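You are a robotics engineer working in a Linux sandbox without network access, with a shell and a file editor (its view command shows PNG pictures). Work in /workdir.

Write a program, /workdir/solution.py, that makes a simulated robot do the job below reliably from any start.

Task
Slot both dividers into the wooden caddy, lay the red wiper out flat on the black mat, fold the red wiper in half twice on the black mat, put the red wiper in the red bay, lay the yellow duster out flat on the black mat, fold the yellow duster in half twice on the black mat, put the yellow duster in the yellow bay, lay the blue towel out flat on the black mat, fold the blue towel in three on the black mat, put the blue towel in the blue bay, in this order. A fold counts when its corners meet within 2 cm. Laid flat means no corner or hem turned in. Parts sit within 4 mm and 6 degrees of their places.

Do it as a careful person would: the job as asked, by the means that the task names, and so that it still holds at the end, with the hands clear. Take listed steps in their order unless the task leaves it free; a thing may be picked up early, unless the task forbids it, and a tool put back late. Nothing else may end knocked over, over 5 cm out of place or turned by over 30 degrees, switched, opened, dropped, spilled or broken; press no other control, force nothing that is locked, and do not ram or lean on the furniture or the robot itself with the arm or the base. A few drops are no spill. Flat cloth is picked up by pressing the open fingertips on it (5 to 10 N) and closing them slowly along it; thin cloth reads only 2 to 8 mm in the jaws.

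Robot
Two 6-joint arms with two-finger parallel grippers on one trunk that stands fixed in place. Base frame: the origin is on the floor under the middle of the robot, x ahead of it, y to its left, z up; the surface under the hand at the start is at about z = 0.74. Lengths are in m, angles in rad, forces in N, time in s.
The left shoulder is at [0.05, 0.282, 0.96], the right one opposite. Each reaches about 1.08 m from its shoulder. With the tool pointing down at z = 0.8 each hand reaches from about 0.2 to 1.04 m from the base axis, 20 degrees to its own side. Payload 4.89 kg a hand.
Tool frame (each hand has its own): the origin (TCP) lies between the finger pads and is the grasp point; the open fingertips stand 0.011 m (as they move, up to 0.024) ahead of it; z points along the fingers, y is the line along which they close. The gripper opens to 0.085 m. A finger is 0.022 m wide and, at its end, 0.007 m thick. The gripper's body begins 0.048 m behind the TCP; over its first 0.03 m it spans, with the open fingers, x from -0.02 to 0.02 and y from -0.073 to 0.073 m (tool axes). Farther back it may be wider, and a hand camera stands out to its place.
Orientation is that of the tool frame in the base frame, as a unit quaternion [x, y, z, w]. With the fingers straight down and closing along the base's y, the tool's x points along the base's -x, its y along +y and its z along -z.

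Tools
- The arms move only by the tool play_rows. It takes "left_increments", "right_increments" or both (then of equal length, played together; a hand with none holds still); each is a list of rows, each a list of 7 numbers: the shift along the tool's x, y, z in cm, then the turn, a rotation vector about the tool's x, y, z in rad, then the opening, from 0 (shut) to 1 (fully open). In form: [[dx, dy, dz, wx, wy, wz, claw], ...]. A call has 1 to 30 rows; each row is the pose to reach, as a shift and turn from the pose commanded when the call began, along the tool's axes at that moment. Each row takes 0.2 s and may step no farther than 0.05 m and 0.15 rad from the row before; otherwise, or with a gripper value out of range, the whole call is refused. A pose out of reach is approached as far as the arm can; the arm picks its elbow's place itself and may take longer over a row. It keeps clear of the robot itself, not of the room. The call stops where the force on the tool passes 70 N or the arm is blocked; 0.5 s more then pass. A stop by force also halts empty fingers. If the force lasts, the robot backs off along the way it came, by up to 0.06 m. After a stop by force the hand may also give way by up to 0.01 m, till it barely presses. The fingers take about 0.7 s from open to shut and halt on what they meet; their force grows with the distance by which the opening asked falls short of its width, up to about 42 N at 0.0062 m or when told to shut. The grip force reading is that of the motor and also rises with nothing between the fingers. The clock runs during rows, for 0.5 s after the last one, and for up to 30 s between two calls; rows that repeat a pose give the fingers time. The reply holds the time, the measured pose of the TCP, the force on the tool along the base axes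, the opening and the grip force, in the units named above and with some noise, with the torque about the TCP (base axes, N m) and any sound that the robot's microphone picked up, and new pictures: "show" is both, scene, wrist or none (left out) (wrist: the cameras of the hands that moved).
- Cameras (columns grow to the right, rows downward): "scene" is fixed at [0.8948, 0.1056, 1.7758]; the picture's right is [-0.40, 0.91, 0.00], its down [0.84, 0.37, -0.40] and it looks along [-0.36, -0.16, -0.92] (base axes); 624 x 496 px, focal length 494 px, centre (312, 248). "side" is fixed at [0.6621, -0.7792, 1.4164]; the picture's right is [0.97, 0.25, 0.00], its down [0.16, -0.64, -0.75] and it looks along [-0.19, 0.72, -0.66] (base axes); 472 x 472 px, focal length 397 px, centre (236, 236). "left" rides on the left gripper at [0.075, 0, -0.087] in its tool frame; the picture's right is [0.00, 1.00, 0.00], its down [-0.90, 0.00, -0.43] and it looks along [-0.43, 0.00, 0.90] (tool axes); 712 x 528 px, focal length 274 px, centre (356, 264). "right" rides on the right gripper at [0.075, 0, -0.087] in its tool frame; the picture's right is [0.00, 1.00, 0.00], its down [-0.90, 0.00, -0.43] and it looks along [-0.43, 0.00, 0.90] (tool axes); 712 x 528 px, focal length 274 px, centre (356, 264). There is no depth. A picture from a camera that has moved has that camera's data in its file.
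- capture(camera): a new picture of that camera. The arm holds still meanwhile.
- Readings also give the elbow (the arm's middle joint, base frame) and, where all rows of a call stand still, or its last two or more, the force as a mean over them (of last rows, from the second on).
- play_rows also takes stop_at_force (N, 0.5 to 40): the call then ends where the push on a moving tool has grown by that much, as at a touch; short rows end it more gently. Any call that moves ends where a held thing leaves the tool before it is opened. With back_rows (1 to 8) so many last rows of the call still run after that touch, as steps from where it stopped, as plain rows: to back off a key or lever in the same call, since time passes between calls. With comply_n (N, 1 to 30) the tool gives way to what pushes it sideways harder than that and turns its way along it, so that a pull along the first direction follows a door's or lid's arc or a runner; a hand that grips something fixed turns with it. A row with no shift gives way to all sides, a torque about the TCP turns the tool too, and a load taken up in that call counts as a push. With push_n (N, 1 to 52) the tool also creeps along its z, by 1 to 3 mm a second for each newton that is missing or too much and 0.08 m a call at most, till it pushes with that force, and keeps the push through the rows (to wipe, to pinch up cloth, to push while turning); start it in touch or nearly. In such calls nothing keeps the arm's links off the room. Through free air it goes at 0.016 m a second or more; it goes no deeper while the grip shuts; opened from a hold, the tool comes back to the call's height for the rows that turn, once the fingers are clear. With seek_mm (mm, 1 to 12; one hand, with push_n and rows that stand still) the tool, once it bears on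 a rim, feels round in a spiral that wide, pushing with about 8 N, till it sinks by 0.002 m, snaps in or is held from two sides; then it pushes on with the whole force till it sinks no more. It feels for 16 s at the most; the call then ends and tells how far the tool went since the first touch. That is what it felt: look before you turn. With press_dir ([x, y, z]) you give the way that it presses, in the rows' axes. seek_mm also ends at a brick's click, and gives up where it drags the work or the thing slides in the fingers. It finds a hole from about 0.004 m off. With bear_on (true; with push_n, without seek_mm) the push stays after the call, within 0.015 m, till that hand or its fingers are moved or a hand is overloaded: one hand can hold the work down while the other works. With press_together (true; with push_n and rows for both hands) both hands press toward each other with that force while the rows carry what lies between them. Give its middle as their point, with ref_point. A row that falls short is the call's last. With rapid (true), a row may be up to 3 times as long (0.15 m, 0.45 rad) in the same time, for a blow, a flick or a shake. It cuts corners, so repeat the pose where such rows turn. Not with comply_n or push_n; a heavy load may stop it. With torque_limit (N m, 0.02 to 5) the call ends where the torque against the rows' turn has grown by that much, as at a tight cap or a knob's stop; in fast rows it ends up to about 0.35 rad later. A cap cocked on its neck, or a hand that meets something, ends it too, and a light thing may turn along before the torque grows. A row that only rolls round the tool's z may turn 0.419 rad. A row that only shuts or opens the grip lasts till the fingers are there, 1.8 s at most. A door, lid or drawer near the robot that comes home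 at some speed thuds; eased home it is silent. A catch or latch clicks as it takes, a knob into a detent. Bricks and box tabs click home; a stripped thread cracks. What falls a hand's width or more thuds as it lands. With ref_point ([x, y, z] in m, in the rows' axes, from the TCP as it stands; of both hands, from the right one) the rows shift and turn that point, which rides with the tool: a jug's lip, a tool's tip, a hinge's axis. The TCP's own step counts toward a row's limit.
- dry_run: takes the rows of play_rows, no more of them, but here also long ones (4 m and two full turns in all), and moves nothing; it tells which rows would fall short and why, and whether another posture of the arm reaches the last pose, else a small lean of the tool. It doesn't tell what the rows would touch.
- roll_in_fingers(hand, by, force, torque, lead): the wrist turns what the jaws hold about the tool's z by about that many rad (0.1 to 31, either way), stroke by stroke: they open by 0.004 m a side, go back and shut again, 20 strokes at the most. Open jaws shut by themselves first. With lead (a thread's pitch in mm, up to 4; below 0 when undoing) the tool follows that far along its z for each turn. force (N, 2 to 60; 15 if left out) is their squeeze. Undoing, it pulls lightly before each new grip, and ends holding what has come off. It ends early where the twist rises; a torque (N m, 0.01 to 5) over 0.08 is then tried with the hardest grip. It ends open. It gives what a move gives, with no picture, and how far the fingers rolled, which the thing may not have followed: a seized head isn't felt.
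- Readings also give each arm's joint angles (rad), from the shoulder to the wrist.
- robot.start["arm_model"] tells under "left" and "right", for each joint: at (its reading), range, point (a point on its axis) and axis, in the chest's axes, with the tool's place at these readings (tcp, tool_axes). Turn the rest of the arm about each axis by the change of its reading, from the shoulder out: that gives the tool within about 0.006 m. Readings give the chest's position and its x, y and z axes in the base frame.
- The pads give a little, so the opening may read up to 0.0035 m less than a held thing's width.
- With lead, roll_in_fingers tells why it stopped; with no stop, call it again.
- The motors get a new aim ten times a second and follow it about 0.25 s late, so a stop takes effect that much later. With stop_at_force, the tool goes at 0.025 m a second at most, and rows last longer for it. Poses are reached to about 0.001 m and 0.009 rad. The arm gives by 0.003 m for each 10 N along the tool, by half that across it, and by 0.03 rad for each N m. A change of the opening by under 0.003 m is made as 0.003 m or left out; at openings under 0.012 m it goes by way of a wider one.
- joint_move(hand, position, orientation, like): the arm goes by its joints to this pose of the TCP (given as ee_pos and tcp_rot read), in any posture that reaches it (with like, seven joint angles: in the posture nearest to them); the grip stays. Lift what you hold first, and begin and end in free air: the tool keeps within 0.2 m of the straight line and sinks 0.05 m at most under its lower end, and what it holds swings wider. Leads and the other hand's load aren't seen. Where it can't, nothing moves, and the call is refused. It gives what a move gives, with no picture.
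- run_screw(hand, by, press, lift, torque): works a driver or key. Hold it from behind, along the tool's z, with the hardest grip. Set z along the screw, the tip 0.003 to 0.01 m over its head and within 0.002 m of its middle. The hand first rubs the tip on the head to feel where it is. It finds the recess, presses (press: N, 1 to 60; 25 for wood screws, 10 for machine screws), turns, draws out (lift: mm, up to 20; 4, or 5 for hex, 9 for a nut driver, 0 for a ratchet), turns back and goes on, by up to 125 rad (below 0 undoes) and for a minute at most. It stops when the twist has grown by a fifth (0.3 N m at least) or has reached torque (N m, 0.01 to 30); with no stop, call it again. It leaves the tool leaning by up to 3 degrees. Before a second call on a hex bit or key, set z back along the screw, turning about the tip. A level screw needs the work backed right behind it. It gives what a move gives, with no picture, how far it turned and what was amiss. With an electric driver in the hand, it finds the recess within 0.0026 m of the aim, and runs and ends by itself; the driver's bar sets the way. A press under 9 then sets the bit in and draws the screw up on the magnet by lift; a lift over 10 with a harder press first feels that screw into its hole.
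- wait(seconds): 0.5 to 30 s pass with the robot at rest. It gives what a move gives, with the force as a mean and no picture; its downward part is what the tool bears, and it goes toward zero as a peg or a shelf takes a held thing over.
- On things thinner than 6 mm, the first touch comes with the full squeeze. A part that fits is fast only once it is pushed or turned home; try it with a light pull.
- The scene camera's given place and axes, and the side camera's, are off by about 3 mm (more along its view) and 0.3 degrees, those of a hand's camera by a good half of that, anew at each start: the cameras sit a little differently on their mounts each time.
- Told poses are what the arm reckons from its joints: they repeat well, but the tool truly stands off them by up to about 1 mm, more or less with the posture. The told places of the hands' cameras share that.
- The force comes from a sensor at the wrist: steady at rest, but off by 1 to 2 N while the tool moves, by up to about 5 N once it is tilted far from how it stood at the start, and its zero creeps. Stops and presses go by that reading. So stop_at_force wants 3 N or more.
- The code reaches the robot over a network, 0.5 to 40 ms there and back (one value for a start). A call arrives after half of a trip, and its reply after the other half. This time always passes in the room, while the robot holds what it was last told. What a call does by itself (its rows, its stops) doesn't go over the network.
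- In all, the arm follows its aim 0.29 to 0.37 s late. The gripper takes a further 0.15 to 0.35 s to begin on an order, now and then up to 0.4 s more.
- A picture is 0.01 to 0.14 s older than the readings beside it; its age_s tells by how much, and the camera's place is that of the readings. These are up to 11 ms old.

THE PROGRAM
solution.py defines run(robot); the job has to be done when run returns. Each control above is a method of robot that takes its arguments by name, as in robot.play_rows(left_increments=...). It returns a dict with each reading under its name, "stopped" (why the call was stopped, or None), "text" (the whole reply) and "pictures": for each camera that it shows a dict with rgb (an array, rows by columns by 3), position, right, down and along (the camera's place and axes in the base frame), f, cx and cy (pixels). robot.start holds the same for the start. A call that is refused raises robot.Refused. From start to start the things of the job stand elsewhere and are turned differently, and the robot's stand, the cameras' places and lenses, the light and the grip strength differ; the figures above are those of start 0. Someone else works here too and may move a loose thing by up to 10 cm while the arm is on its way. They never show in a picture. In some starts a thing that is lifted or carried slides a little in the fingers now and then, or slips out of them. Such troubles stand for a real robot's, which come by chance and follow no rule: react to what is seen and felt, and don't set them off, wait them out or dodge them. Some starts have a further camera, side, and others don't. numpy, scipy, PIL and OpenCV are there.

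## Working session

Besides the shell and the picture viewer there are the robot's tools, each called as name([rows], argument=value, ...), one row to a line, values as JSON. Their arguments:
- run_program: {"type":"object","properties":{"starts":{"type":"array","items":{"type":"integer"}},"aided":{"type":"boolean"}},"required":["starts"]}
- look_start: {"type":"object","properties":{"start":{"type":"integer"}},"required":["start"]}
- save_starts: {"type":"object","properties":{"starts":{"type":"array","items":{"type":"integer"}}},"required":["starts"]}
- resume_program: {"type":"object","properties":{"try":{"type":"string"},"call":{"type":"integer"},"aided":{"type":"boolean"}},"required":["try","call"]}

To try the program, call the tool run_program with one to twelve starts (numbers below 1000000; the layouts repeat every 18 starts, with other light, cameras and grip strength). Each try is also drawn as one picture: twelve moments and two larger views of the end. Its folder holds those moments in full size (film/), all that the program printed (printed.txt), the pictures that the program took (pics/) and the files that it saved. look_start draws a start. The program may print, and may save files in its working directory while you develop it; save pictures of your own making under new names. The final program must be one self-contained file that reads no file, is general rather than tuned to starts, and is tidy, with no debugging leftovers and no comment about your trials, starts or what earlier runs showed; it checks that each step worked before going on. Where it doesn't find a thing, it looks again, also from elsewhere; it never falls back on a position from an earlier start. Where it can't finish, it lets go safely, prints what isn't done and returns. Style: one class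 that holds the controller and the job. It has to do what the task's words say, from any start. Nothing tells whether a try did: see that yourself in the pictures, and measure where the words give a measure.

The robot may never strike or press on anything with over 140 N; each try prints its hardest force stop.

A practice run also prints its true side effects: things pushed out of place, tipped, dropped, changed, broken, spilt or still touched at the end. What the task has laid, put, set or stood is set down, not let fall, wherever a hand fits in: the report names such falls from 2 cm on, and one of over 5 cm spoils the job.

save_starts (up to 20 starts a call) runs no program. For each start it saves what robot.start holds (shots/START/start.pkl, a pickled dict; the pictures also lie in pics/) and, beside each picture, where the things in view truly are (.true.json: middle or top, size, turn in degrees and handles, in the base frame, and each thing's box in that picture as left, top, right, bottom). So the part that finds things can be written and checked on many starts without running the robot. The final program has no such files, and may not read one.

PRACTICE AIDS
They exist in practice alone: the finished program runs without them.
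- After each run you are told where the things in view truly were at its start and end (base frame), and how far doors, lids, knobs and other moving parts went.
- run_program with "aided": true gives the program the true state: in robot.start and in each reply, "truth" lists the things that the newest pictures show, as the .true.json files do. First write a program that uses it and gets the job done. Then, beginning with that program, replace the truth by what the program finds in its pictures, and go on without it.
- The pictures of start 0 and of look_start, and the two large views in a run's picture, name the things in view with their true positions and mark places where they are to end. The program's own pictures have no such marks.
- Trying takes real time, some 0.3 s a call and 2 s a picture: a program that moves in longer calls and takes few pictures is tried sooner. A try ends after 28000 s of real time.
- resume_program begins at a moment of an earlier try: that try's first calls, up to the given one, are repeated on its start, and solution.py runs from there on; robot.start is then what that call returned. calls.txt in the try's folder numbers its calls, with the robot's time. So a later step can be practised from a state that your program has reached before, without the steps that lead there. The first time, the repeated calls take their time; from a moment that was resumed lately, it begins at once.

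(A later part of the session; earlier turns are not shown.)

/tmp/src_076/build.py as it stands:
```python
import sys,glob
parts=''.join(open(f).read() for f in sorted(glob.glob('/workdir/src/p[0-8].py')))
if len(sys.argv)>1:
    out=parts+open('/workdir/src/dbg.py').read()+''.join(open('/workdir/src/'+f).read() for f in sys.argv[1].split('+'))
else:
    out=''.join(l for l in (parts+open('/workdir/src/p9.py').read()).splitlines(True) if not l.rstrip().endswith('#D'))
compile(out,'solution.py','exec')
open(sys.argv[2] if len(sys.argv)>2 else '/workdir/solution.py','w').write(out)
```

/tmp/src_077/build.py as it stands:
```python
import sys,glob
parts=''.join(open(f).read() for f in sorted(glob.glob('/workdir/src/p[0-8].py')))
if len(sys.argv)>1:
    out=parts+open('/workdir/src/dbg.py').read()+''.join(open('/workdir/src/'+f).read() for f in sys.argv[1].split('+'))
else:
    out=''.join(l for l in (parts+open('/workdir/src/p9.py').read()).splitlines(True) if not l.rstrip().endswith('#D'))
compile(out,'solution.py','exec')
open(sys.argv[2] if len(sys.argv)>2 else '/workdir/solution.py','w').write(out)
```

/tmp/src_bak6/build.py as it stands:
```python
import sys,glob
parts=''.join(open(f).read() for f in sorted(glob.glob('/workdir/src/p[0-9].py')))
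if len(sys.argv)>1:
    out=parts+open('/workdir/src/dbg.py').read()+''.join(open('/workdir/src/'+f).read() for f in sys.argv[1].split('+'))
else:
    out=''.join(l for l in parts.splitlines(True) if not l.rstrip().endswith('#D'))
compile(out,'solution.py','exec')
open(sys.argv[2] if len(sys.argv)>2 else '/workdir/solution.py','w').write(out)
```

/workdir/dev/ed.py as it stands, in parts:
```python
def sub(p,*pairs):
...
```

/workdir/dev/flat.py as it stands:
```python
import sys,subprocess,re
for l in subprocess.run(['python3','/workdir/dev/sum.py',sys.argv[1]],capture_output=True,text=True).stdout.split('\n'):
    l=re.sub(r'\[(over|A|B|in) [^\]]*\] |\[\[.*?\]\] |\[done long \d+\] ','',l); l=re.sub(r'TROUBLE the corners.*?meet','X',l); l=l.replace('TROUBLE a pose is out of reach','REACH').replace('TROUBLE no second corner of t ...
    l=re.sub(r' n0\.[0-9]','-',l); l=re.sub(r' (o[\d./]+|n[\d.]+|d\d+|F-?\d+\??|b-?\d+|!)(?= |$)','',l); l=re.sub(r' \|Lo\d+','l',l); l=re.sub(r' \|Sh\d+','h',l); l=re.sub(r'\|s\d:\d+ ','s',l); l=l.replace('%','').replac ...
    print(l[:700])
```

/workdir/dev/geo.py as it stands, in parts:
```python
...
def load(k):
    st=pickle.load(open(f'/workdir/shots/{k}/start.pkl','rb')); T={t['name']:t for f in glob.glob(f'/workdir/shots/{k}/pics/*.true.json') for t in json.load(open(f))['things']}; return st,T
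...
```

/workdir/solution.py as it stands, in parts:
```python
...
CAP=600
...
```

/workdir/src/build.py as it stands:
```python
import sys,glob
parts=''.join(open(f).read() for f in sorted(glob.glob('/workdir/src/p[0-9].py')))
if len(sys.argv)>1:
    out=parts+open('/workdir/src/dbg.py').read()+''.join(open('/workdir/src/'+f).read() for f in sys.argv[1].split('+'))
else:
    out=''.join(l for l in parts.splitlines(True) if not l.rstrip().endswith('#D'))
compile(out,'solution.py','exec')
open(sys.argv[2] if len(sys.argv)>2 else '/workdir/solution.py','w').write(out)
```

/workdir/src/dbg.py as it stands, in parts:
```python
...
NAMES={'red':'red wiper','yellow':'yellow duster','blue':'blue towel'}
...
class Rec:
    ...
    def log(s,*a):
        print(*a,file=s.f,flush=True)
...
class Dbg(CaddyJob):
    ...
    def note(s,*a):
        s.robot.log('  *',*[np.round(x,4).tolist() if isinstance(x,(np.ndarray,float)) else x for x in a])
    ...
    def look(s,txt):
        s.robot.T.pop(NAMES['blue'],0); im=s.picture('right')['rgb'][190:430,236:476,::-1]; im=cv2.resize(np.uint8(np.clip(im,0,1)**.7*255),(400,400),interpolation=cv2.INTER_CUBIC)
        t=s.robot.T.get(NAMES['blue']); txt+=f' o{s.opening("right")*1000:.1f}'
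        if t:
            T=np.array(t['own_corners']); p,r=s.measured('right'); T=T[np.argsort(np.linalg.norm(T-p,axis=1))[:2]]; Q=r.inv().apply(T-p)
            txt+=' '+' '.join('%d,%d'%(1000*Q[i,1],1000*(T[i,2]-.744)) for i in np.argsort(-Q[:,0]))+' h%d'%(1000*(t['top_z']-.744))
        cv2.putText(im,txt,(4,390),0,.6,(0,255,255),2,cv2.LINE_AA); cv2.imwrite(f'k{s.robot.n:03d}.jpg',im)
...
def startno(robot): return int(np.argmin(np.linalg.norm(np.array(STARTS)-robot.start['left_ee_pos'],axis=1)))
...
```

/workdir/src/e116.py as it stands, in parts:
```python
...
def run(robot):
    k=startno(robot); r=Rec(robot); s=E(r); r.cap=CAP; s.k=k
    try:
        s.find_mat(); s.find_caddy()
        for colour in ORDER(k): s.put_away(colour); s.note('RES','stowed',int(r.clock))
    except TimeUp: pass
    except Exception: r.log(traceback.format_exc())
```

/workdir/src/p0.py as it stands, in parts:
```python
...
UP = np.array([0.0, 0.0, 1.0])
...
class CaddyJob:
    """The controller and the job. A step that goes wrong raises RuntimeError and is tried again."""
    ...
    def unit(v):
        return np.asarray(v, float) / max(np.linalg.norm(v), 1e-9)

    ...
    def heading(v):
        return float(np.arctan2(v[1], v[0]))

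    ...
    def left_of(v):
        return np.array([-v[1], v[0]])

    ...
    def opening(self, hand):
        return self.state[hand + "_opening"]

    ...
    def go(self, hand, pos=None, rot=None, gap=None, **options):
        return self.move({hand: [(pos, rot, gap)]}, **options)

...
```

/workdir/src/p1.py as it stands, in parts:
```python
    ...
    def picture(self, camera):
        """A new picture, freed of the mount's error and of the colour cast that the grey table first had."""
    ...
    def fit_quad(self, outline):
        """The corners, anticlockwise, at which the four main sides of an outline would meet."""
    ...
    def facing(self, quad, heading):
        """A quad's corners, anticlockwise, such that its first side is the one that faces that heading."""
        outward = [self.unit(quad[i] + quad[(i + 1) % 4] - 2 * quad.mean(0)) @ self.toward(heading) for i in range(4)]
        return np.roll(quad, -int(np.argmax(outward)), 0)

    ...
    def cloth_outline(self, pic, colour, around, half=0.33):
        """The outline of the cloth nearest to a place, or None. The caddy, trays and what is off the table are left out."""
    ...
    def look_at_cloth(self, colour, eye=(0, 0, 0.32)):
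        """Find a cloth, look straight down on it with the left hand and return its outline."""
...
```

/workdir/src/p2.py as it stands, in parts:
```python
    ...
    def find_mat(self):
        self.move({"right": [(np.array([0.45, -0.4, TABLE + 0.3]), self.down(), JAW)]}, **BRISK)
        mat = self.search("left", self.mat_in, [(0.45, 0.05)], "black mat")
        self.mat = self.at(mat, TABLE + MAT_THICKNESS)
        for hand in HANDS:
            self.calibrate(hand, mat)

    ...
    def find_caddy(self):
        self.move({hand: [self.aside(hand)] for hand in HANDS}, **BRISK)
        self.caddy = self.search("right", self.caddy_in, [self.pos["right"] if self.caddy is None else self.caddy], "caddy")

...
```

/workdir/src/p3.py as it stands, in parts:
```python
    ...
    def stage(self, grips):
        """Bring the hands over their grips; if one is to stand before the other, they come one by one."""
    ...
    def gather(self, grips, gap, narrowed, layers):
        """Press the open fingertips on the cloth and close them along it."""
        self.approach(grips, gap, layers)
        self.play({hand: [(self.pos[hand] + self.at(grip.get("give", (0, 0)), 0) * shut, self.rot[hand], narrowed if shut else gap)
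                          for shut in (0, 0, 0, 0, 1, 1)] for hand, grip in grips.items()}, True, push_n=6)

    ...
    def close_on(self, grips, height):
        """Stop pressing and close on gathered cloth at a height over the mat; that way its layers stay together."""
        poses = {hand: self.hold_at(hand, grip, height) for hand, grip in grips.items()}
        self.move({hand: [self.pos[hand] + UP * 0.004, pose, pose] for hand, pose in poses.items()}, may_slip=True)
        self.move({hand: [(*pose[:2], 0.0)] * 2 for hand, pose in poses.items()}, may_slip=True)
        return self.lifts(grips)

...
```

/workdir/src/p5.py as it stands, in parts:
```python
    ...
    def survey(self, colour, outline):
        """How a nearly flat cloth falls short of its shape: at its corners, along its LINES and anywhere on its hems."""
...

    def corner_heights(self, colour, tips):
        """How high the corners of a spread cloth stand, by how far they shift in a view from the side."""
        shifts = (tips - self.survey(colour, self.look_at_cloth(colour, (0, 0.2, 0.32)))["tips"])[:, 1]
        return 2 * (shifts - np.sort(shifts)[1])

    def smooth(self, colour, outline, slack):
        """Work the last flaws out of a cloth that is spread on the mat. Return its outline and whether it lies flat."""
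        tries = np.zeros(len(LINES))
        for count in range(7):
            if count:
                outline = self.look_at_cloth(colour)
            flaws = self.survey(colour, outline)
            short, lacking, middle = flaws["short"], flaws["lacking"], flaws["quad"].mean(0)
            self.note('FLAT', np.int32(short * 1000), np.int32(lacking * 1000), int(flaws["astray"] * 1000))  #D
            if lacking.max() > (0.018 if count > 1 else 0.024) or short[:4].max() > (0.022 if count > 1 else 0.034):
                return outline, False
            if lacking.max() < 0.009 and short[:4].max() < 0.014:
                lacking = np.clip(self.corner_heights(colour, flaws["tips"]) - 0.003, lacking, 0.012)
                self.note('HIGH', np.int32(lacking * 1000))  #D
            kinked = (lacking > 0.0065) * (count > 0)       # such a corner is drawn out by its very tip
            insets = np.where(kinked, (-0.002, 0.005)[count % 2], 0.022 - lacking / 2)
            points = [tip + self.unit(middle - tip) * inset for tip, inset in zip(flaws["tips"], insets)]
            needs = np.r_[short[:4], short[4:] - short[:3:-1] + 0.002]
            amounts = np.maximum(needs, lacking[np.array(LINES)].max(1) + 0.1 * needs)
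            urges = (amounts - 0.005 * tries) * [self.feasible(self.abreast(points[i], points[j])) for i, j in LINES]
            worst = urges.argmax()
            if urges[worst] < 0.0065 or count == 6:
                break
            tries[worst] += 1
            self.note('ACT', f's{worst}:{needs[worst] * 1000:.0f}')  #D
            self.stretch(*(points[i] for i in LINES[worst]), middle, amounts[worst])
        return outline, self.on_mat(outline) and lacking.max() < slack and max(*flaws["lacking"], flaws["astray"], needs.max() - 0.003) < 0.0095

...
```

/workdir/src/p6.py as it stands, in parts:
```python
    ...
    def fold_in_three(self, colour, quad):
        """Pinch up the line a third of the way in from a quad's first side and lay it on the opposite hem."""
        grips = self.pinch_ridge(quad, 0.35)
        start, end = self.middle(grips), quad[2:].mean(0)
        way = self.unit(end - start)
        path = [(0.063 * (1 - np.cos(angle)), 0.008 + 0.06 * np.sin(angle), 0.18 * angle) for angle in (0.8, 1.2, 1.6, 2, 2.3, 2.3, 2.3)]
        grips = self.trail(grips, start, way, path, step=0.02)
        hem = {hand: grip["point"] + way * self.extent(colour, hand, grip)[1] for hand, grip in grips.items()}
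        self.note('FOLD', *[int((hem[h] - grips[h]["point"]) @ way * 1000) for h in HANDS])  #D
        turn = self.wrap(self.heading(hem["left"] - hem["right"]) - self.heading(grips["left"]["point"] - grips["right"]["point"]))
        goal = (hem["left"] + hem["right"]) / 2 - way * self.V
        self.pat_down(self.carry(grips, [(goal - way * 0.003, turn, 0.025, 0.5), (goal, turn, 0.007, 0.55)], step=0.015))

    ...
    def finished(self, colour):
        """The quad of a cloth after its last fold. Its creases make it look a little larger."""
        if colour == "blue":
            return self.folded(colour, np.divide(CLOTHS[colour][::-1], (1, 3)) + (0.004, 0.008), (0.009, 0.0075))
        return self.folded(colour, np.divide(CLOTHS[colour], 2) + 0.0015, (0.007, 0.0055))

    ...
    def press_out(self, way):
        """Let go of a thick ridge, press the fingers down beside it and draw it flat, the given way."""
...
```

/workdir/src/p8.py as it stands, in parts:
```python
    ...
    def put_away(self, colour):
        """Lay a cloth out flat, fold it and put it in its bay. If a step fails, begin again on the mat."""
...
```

```bash
cd /workdir; cat > dev/hi.py <<'EOF'
import sys,glob,re,pickle,numpy as np,cv2,importlib.util,subprocess
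subprocess.run('python3 src/build.py nil.py /tmp/sol_hi.py',shell=True)
sp=importlib.util.spec_from_file_location('S','/tmp/sol_hi.py'); S=importlib.util.module_from_spec(sp); sp.loader.exec_module(S)
rows=[]
for d in sorted(glob.glob('runs/124_*')+glob.glob('runs/119_*')):
    try: L=open(d+'/log.txt').read().split('\n')
    except Exception: continue
    caps=[]
    s=S.CaddyJob.__new__(S.CaddyJob); s.casts={}; s.mounts={}
    class R:
        def capture(q,camera):
            p=pickle.load(open(q.f,'rb')); q.T={t['name']:t for t in p['truth']}; p=p['pic']; p['rgb']=cv2.imdecode(p['rgb'],1); return {'pictures':{camera:p}}
    s.robot=R()
    first=sorted(glob.glob(d+'/c*_scene.pkl'))[0]; s.robot.f=first; s.picture('scene'); s.mat=np.array(s.robot.T['black mat']['top']); s.caddy=np.r_[s.robot.T['wooden caddy']['centre'][:2],0]
    s.robot.f=sorted(glob.glob(d+'/c*_left.pkl'))[0]; s.picture('left')
    for l in L:
        m=re.match(r"#(\d+) .*capture.*left",l)
        if m: caps.append(int(m.group(1)))
        m=re.match(r"  \* SEE (\w+)",l)
        if m: colour=m.group(1)
        if '* HIGH' in l:
            R_=[]
            for n in caps[-2:]:
                s.robot.f=f'{d}/c{n:03d}_left.pkl'; pic=s.picture('left'); o=s.cloth_outline(pic,colour,s.mat)
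                q=s.facing(s.fit_quad(o),0); dirs=np.array([s.unit(c-q.mean(0)) for c in q])
                R_.append((o@dirs.T).max(0)-np.sum(q*dirs,1))
                if len(R_)==1: lack=s.survey(colour,o)['lacking']
            h=(R_[0]-R_[1])/dirs[:,1]/0.5
            T=np.array(s.robot.T[S.NAMES[colour]]['own_corners']); t=np.array([T[np.linalg.norm(T[:,:2]-c,axis=1).argmin(),2]-.745 for c in q])
            for i in range(4): rows.append((t[i]*1000,h[i]*1000,lack[i]*1000,R_[0][i]*1000,R_[1][i]*1000,i))
rows=np.array(rows); print(len(rows))
for r in rows[np.argsort(-rows[:,0])][:45]: print(np.round(r,1))
low=rows[rows[:,0]<2.5]; print(np.percentile(low[:,1],[1,10,50,90,97,99,100]).round(1))
for i in range(4): print(i,np.percentile(low[low[:,5]==i,1],[1,10,50,90,100]).round(1))
EOF
python3 dev/hi.py
```

```text
Traceback (most recent call last):
  File "/workdir/dev/hi.py", line 14, in <module>
    first=sorted(glob.glob(d+'/c*_scene.pkl'))[0]; s.robot.f=first; s.picture('scene'); s.mat=np.array(s.robot.T['black mat']['top']); s.caddy=np.r_[s.robot.T['wooden caddy']['centre'][:2],0]
          ~~~~~~~~~~~~~~~~~~~~~~~~~~~~~~~~~~~~^^^
IndexError: list index out of range
```

```bash
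cd /workdir; ls runs/124_start8 | head -20; ls runs/119_start8 | head; ls runs/124_start8/pics | head -5; df -h . | tail -1
```

```text
c003_left.pkl
c005_left.pkl
c008_left.pkl
c010_left.pkl
c013_right.pkl
c015_right.pkl
c018_right.pkl
c020_right.pkl
c022_left.pkl
c024_left.pkl
c030_right.pkl
c032_right.pkl
c034_right.pkl
c036_right.pkl
c038_right.pkl
c040_right.pkl
c042_right.pkl
c056_left.pkl
c069_left.pkl
c071_left.pkl
000_left.json
000_left.png
000_right.json
000_right.png
000_scene.json
/dev/vda        252G   18G   64G  22% /ls: cannot access 'runs/119_start8': No such file or directory
```

```bash
cd /workdir; python3 - <<'EOF'
s=open('dev/hi.py').read()
s=s.replace("first=sorted(glob.glob(d+'/c*_scene.pkl'))[0]; s.robot.f=first; s.picture('scene'); s.mat=np.array(s.robot.T['black mat']['top']); s.caddy=np.r_[s.robot.T['wooden caddy']['centre'][:2],0]","T={t['name']:t for f in sorted(glob.glob(d+'/c*.pkl'))[:8] for t in pickle.load(open(f,'rb'))['truth']}; s.mat=np.array(T['black mat']['top']); s.caddy=np.r_[s.mat[:2]+[.055,-.35],0]")
s=s.replace("    caps=[]\n","    caps=[]\n    if not glob.glob(d+'/c*.pkl'): continue\n")
open('dev/hi.py','w').write(s)
EOF
python3 dev/hi.py
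```

```text
188
[12.   8.7  2.5 -2.4 -5.6  1. ]
[12.   6.3  2.6 -2.5 -4.8  1. ]
[12.   8.1  2.3 -2.2 -5.2  1. ]
[ 9.   6.3  2.1 -2.1  0.2  0. ]
[ 7.   7.1  1.6 -1.6  1.   0. ]
[ 6.   5.4  2.9 -2.7 -0.7  3. ]
[ 6.   8.2  2.4 -2.3  0.7  0. ]
[ 6.   5.4  2.1 -1.3 -3.1  1. ]
[ 6.   5.9  0.3  0.8 -1.2  1. ]
[ 6.   6.5  1.6 -1.6  0.9  0. ]
[ 5.   5.6  3.2 -2.9 -0.9  3. ]
[ 5.   4.4  3.2 -3.1 -1.5  3. ]
[ 5.  -2.5  6.5 -6.5 -5.6  2. ]
[ 5.   3.9  2.7 -2.6 -1.1  3. ]
[ 5.   2.4  4.3 -3.9 -3.   3. ]
[ 4.   2.3  3.1 -0.8  0.   3. ]
[ 3.   7.9  7.8 -6.5 -9.3  1. ]
[ 3.   2.7  5.2 -4.3 -5.3  1. ]
[ 3.   1.2  0.1  0.1 -0.3  2. ]
[  3.    8.2   8.4  -7.1 -10.    1. ]
[ 3.  -0.8  3.7 -3.2 -2.9  1. ]
[ 3.  -1.6  4.  -3.9 -3.4  2. ]
[ 2.   1.1  2.9 -2.7 -3.2  1. ]
[ 2.  -0.3  4.8 -4.6 -4.5  1. ]
[ 2.   1.6  1.8 -1.5 -2.   2. ]
[ 2.   0.6  1.8 -1.3 -1.5  2. ]
[ 2.  -2.1  3.3 -3.1 -3.8  3. ]
[ 2.  -2.3  3.7 -3.5 -4.3  3. ]
[ 2.   0.4  1.3 -1.3 -1.1  3. ]
[ 2.   3.1  0.3 -0.2 -1.3  2. ]
[ 2.   6.   1.9 -1.6 -3.8  1. ]
[ 2.   3.7  3.  -2.8 -4.1  1. ]
[ 1.  -1.8  1.9 -1.4 -2.   0. ]
[ 1.   0.2  4.4 -4.1 -4.   3. ]
[ 1.  -1.2  2.7 -2.6 -3.1  3. ]
[ 1.  -0.5  1.1 -1.1 -0.9  1. ]
[ 1.   1.9  1.9 -1.8 -1.1  0. ]
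[ 1.  -2.4  2.5 -1.5 -2.4  0. ]
[ 1.  -0.7  1.5 -0.  -0.3  0. ]
[ 0.  -0.7  4.3 -4.3 -4.6  0. ]
[ 0.  -1.6  1.3 -0.9 -1.5  3. ]
[ 0.  -3.3  4.9 -3.3 -2.1  2. ]
[ 0.  -0.5  5.6 -5.1 -4.9  1. ]
[ 0.  -0.5  3.3 -3.3 -3.5  0. ]
[ 0.   1.9  3.3 -3.2 -2.5  0. ]
[-5.1 -2.7 -0.6  1.5  2.4  3.7  6. ]
0 [-4.2 -2.6 -0.8  1.7  2.8]
1 [-2.1 -1.6 -0.4  1.9  6. ]
2 [-3.8 -2.9 -0.4  0.9  3.1]
3 [-5.9 -3.4 -1.2  0.4  2.2]
```

```bash
cd /workdir; cp -r src /tmp/src_bak7; python3 - <<'EOF'
import sys; sys.path.insert(0,'dev')
from ed import sub
sub('p5.py',('    def corner_heights','    def smooth'),'''    def corner_heights(self, colour, outline):
        """How high the corners of a spread cloth stand, by how far they shift against its hems in a view from the side."""
        juts = []
        for seen in (outline, self.look_at_cloth(colour, (0, 0.2, 0.32))):
            quad = self.facing(self.fit_quad(seen), 0)
            diagonals = np.array([self.unit(corner - quad.mean(0)) for corner in quad])
            juts.append(((seen @ diagonals.T).max(0) - np.sum(quad * diagonals, 1)) / diagonals[:, 1])
        return 2.1 * (juts[0] - juts[1])

''','self.corner_heights(colour, flaws["tips"]) - 0.003','self.corner_heights(colour, outline)')
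sub('p6.py','way * self.V','way * 0.006','(0.007, 0.0055)','(0.0075, 0.0072)')
EOF
grep -n -A12 "def corner_heights" src/p5.py
cat > src/e125.py <<'EOF'
VS=[(.0585,.069,.029,.005,0),(.0585,.069,.029,.005,.02),(.0585,.069,.029,.0015,0),(.0585,.069,.029,.005,-.02),(.0585,.069,.018,.005,0),(.0655,.083,.035,.005,0)]
class E(Dbg):
    def smooth(s,colour,outline,slack): return Dbg.smooth(s,colour,outline,.0125)
    def lay_flat(s,colour):
        s.colour=colour; o=Dbg.lay_flat(s,colour); s.robot.cap=CAP+130; return o
    def folded(s,colour,size,slack): return Dbg.folded(s,colour,size,(.03,.025))
    def stow_strip(s,colour,quad):
        for i in range(6):
            v=(s.k+i*(1 if s.k%12<6 else -1))%6; inset,gap,nar,h,lat=VS[v]
            end=s.facing(quad,-np.pi/2)[:2].mean(0); out=s.unit(end-quad.mean(0))
            grips={"right":dict(point=end-out*inset-s.left_of(out)*lat,out=out,yaw=s.heading(out)+np.pi/2,pitch=0.0)}
            s.stage(grips); s.gather(grips,gap,nar,3); s.close_on(grips,h); s.look(f'v{v}'); s.note('PIN',v,i,round(s.opening('right')*1000,1))
            s.go("right",s.pos["right"]-UP*(0.011+h),may_slip=True); s.press_out(out); os.remove(sorted(f for f in os.listdir('.') if f[0]=='k')[-1])
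            quad=s.finished(colour)
        raise TimeUp
def run(robot):
    k=startno(robot); r=Rec(robot); s=E(r); r.cap=CAP; s.k=k
    try:
        s.find_mat(); s.find_caddy(); s.put_away('blue')
    except TimeUp: pass
    except Exception: r.log(traceback.format_exc())
EOF
sh dev/v.sh e125.py CAP=370; cat src/fake.py | head -60; python3 dev/flat.py 124 | cut -c1-150
```

```text
148:    def corner_heights(self, colour, outline):
149-        """How high the corners of a spread cloth stand, by how far they shift against its hems in a view from the side."""
150-        juts = []
151-        for seen in (outline, self.look_at_cloth(colour, (0, 0.2, 0.32))):
152-            quad = self.facing(self.fit_quad(seen), 0)
153-            diagonals = np.array([self.unit(corner - quad.mean(0)) for corner in quad])
154-            juts.append(((seen @ diagonals.T).max(0) - np.sum(quad * diagonals, 1)) / diagonals[:, 1])
155-        return 2.1 * (juts[0] - juts[1])
156-
157-    def smooth(self, colour, outline, slack):
158-        """Work the last flaws out of a cloth that is spread on the mat. Return its outline and whether it lies flat."""
159-        tries = np.zeros(len(LINES))
160-        for count in range(7):
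# offline smoke test: kinematic fake robot with a drawn scene; reports poses that the arm model calls out of reach
import sys,os,traceback,numpy as np,cv2
from scipy.spatial.transform import Rotation as R
sys.path.insert(0,'/workdir/dev'); from geo import *
os.makedirs('/tmp/f',exist_ok=True); os.chdir('/tmp/f'); S=solution
RGB={'red':(180,45,40),'yellow':(200,160,20),'blue':(40,80,160)}
class F:
    class Refused(Exception): pass
    def __init__(s,k):
        s.start,T=load(k); s.st=dict(s.start); s.st.pop('pictures'); s.mat=np.array(T['black mat']['top']); s.cad=np.r_[s.mat[:2]+[.055,-.35],0]; s.rng=np.random.default_rng(k); s.bad=set(); s.n={}; s.calls=set()
    def play_rows(s,**kw):
        P={}; names=[f.name for f in traceback.extract_stack()]; s.calls|=set(names); where='/'.join([n for n in names if n not in('play','move','go','call','play_rows','carry','trail')][-2:])
        for h in('left','right'):
            rows=kw.get(h+'_increments'); r=R.from_quat(s.st[h+'_tcp_rot']); P[h]=[(np.array(s.st[h+'_ee_pos']),r)]*30
            if not rows: continue
            assert 1<=len(rows)<=30; a=np.vstack([np.zeros(7),rows]); m=3 if kw.get('rapid') else 1
            assert np.linalg.norm(np.diff(a[:,:3],axis=0),axis=1).max()<=5*m+1e-6, 'step'
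            rs=R.from_rotvec(a[:,3:6]); assert (rs[:-1].inv()*rs[1:]).magnitude().max()<=0.15*m,'turn'
            assert a[:,6].min()>=0 and a[:,6].max()<=1
            P[h]=[(s.st[h+'_ee_pos']+r.apply(x[:3])/100,r*q) for x,q in zip(a[1:],rs[1:])]; n=len(rows)
            if not all(J.reaches(h,*p) for p in P[h]): s.bad.add('reach '+h+' '+where)
            s.st[h+'_ee_pos']=np.round(P[h][-1][0],4).tolist(); s.st[h+'_tcp_rot']=P[h][-1][1].as_quat().tolist(); s.st[h+"_opening"]=max(0.0035,a[-1,6]*0.085)
        if min(J.clearance({h:P[h][i] for h in P}) for i in range(n-1,-1,-2))<0.002: s.bad.add('touch '+where)
        s.st['clock']+=0.5+0.2*n; s.st['stopped']=None; s.st['text']=''
        return dict(s.st)
    def capture(s,camera):
        h=camera; r=R.from_quat(s.st[h+'_tcp_rot']); fr=[f for f,_ in traceback.walk_stack(sys._getframe())]; names=[f.f_code.co_name for f in fr]; loc={k:v for f in fr[:0:-1] for k,v in f.f_locals.items()}
        p=dict(rgb=np.full((528,712,3),170,np.uint8),f=274,cx=356,cy=264,position=s.st[h+'_ee_pos']+r.apply([.075,0,-.087]),right=r.apply([0,1,0]),down=r.apply([-.9025,0,-.4307]),along=r.apply([-.4307,0,.9025]))
        def poly(P,c):
            if ((P-p['position'])@p['along']).min()>.02: cv2.fillPoly(p['rgb'],[np.int32(J.project(p,P)*16)],c,cv2.LINE_AA,4)
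        def box(pose,b,z,c): poly(np.c_[J.placed(np.array(pose),J.box_corners(b)),[z]*4],c)
        col=loc.get('colour','red'); m=np.r_[s.mat[:2],0]
        if r.apply([0,0,1])[2]>-0.5:
            o=S.OTHER[h]; poly(s.st[o+'_ee_pos']+R.from_quat(s.st[o+'_tcp_rot']).apply([[0,0,0],[.06,0,.24],[0,.02,.34],[-.03,.05,.25]]),RGB[col])
        else:
            box(m,(0,0,.33,.33),.744,(60,60,62)); box(s.cad,S.CADDY,.746,(200,165,120))
            for c,b in S.PATCHES.items(): box(s.cad,b,.746,RGB[c])
            for n,x in (('long',.29),('short',.25)): box(s.cad,(x,0,.006,max(S.SLOTS[n][2:])),.796,(105,75,55))
            if 'folded' in names: box(m+[.06,0,.05],(0,0,*loc['size'][::-1]),.746,RGB[col])
            elif 'extent' in names: box(m+[0,0,.05],(0,0,.25,.27),.746,RGB[col])
            elif 'stands_in' in names: box(s.cad,loc['box'],.794,(105,75,55))
            elif 'look_at_cloth' in names:
                n=s.n[col]=s.n.get(col,0)+1
                if n<=2: box(m+{'red':(.26,0,.3),'yellow':(.42,0,.3),'blue':(.22,.28,.3)}[col],(0,0,.1,.17),.746,RGB[col])
                else:
                    q=J.placed(m+[0,0,s.rng.uniform(-.15,.15)],J.box_corners((0,0,*S.CLOTHS[col][::int(os.environ.get('W',1)) if n<14 else 1])))+s.rng.normal(0,.005*(n<9),(4,2))
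                    if n<6: q=np.vstack([q[1:],q[0]*.84+q[3]*.16,q[0]*.84+q[1]*.16])
                    poly(np.c_[q,[.746]*len(q)],RGB[col])
        return {'pictures':{camera:p}}
for k in map(int,sys.argv[1:]):
    f=F(k); S.run(f)
    L=open('log.txt').read().split('\n'); print(k,int(f.st['clock']),'; '.join(l[4:60].replace('ACT ','') for l in L if l.startswith(('  * ACT','  * TROUBLE')))[:300],f.bad); print('\n'.join(l for l in L if l and not l.startswith(('#','  * ')))[-700:],end='')
0: 27 Sh-h-hh 53 Slh 75 P80 P87 P99 99 s100 100 s99 99 s99 99 [flat 395] 37 [stowed 469] 27 Slh-h 75 S
2: 35 Sh 94 P100 100 [flat 116] 36 [stowed 194] 25 Sh 96 s99 99 s99 99 [flat 285] 51 27 [stowed 407] 31 Slh 68 Sh-h-h-l
3: 33 Shh 77 P97 P98 98 s98 98 s98 98 [flat 208] 36 [stowed 285] 31 Sh-h-hlh 68 Sh 82 P87 P88 P86 S
4: 30 Sh-h 97 P90 s90 s91 P90 s91 s91 P98 Sh 45 Sh 42 Sh 88 P99 99 s99 99 s100 100 s100 100 [flat 500] 36 [stowed 578] 30 Sh
6: 28 Slh 65 S 63 Sh-h 75 P97 P98 98 [flat 266] 41 [stowed 344] 35 Sh 82 P97 s99 99 s99 99 [flat 460] 52 25 [stowed 574] 25 S
8: 26 Sh 97 P99 99 s100 100 s100 100 [flat 144] 35 [stowed 222] 23 Sh 44 Sh 75 P96 s93 s96 s95 s96 P84 P80 Sh-h 90 s94 s94 s96 s3:13
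10: 29 Sh-h 98 P97 s100 100 s100 100 [flat 161] 36 [stowed 236] 30 Sh 78 Sh 76 P93 P96 96 s97 97 s100 100 s99 99 [flat 460] 52 27 [stowed 580] 28 S
12: 26 Sh 98 P99 99 s97 97 s98 98 [flat 147] 37 [stowed 220] 28 Sh 37 Sh 97 P95 95 s95 95 s97 97 [flat 393] 52 25 [stowed 508] 32 Sh 59 P96 s0:15
13: 25 Sh 78 Sh 98 P92 P91 s91 s88 P98 98 s100 100 s100 100 [flat 308] 36 [stowed 386] 25 Slh 97 P97 s98 98 s99 99 s100 100 [flat 552] 53 25
14: 25 Sh 99 P94 s100 100 s100 100 [flat 138] 38 [stowed 214] 23 Sh 72 P93 s95 s95 P84 Sh 91 P91 P92 s97 s98 s97 97 [flat 512] 49 25 [stowed 622]
15: 27 Sh-h 83 P85 P89 P90 s89 s90 Sh 86 P99 P96 s95 95 s100 100 s100 100 [flat 377] 37 [stowed 456] 23 Slh 39 Sh
16: 27 Sh 85 P88 s82 P88 P96 Sh-h 79 P90 s91 s90 P99 P100 100 s100 100 s99 99 [flat 415] 34 [stowed 491] 30 Sh 59 Sh [TROUBLE something slipped out of
```

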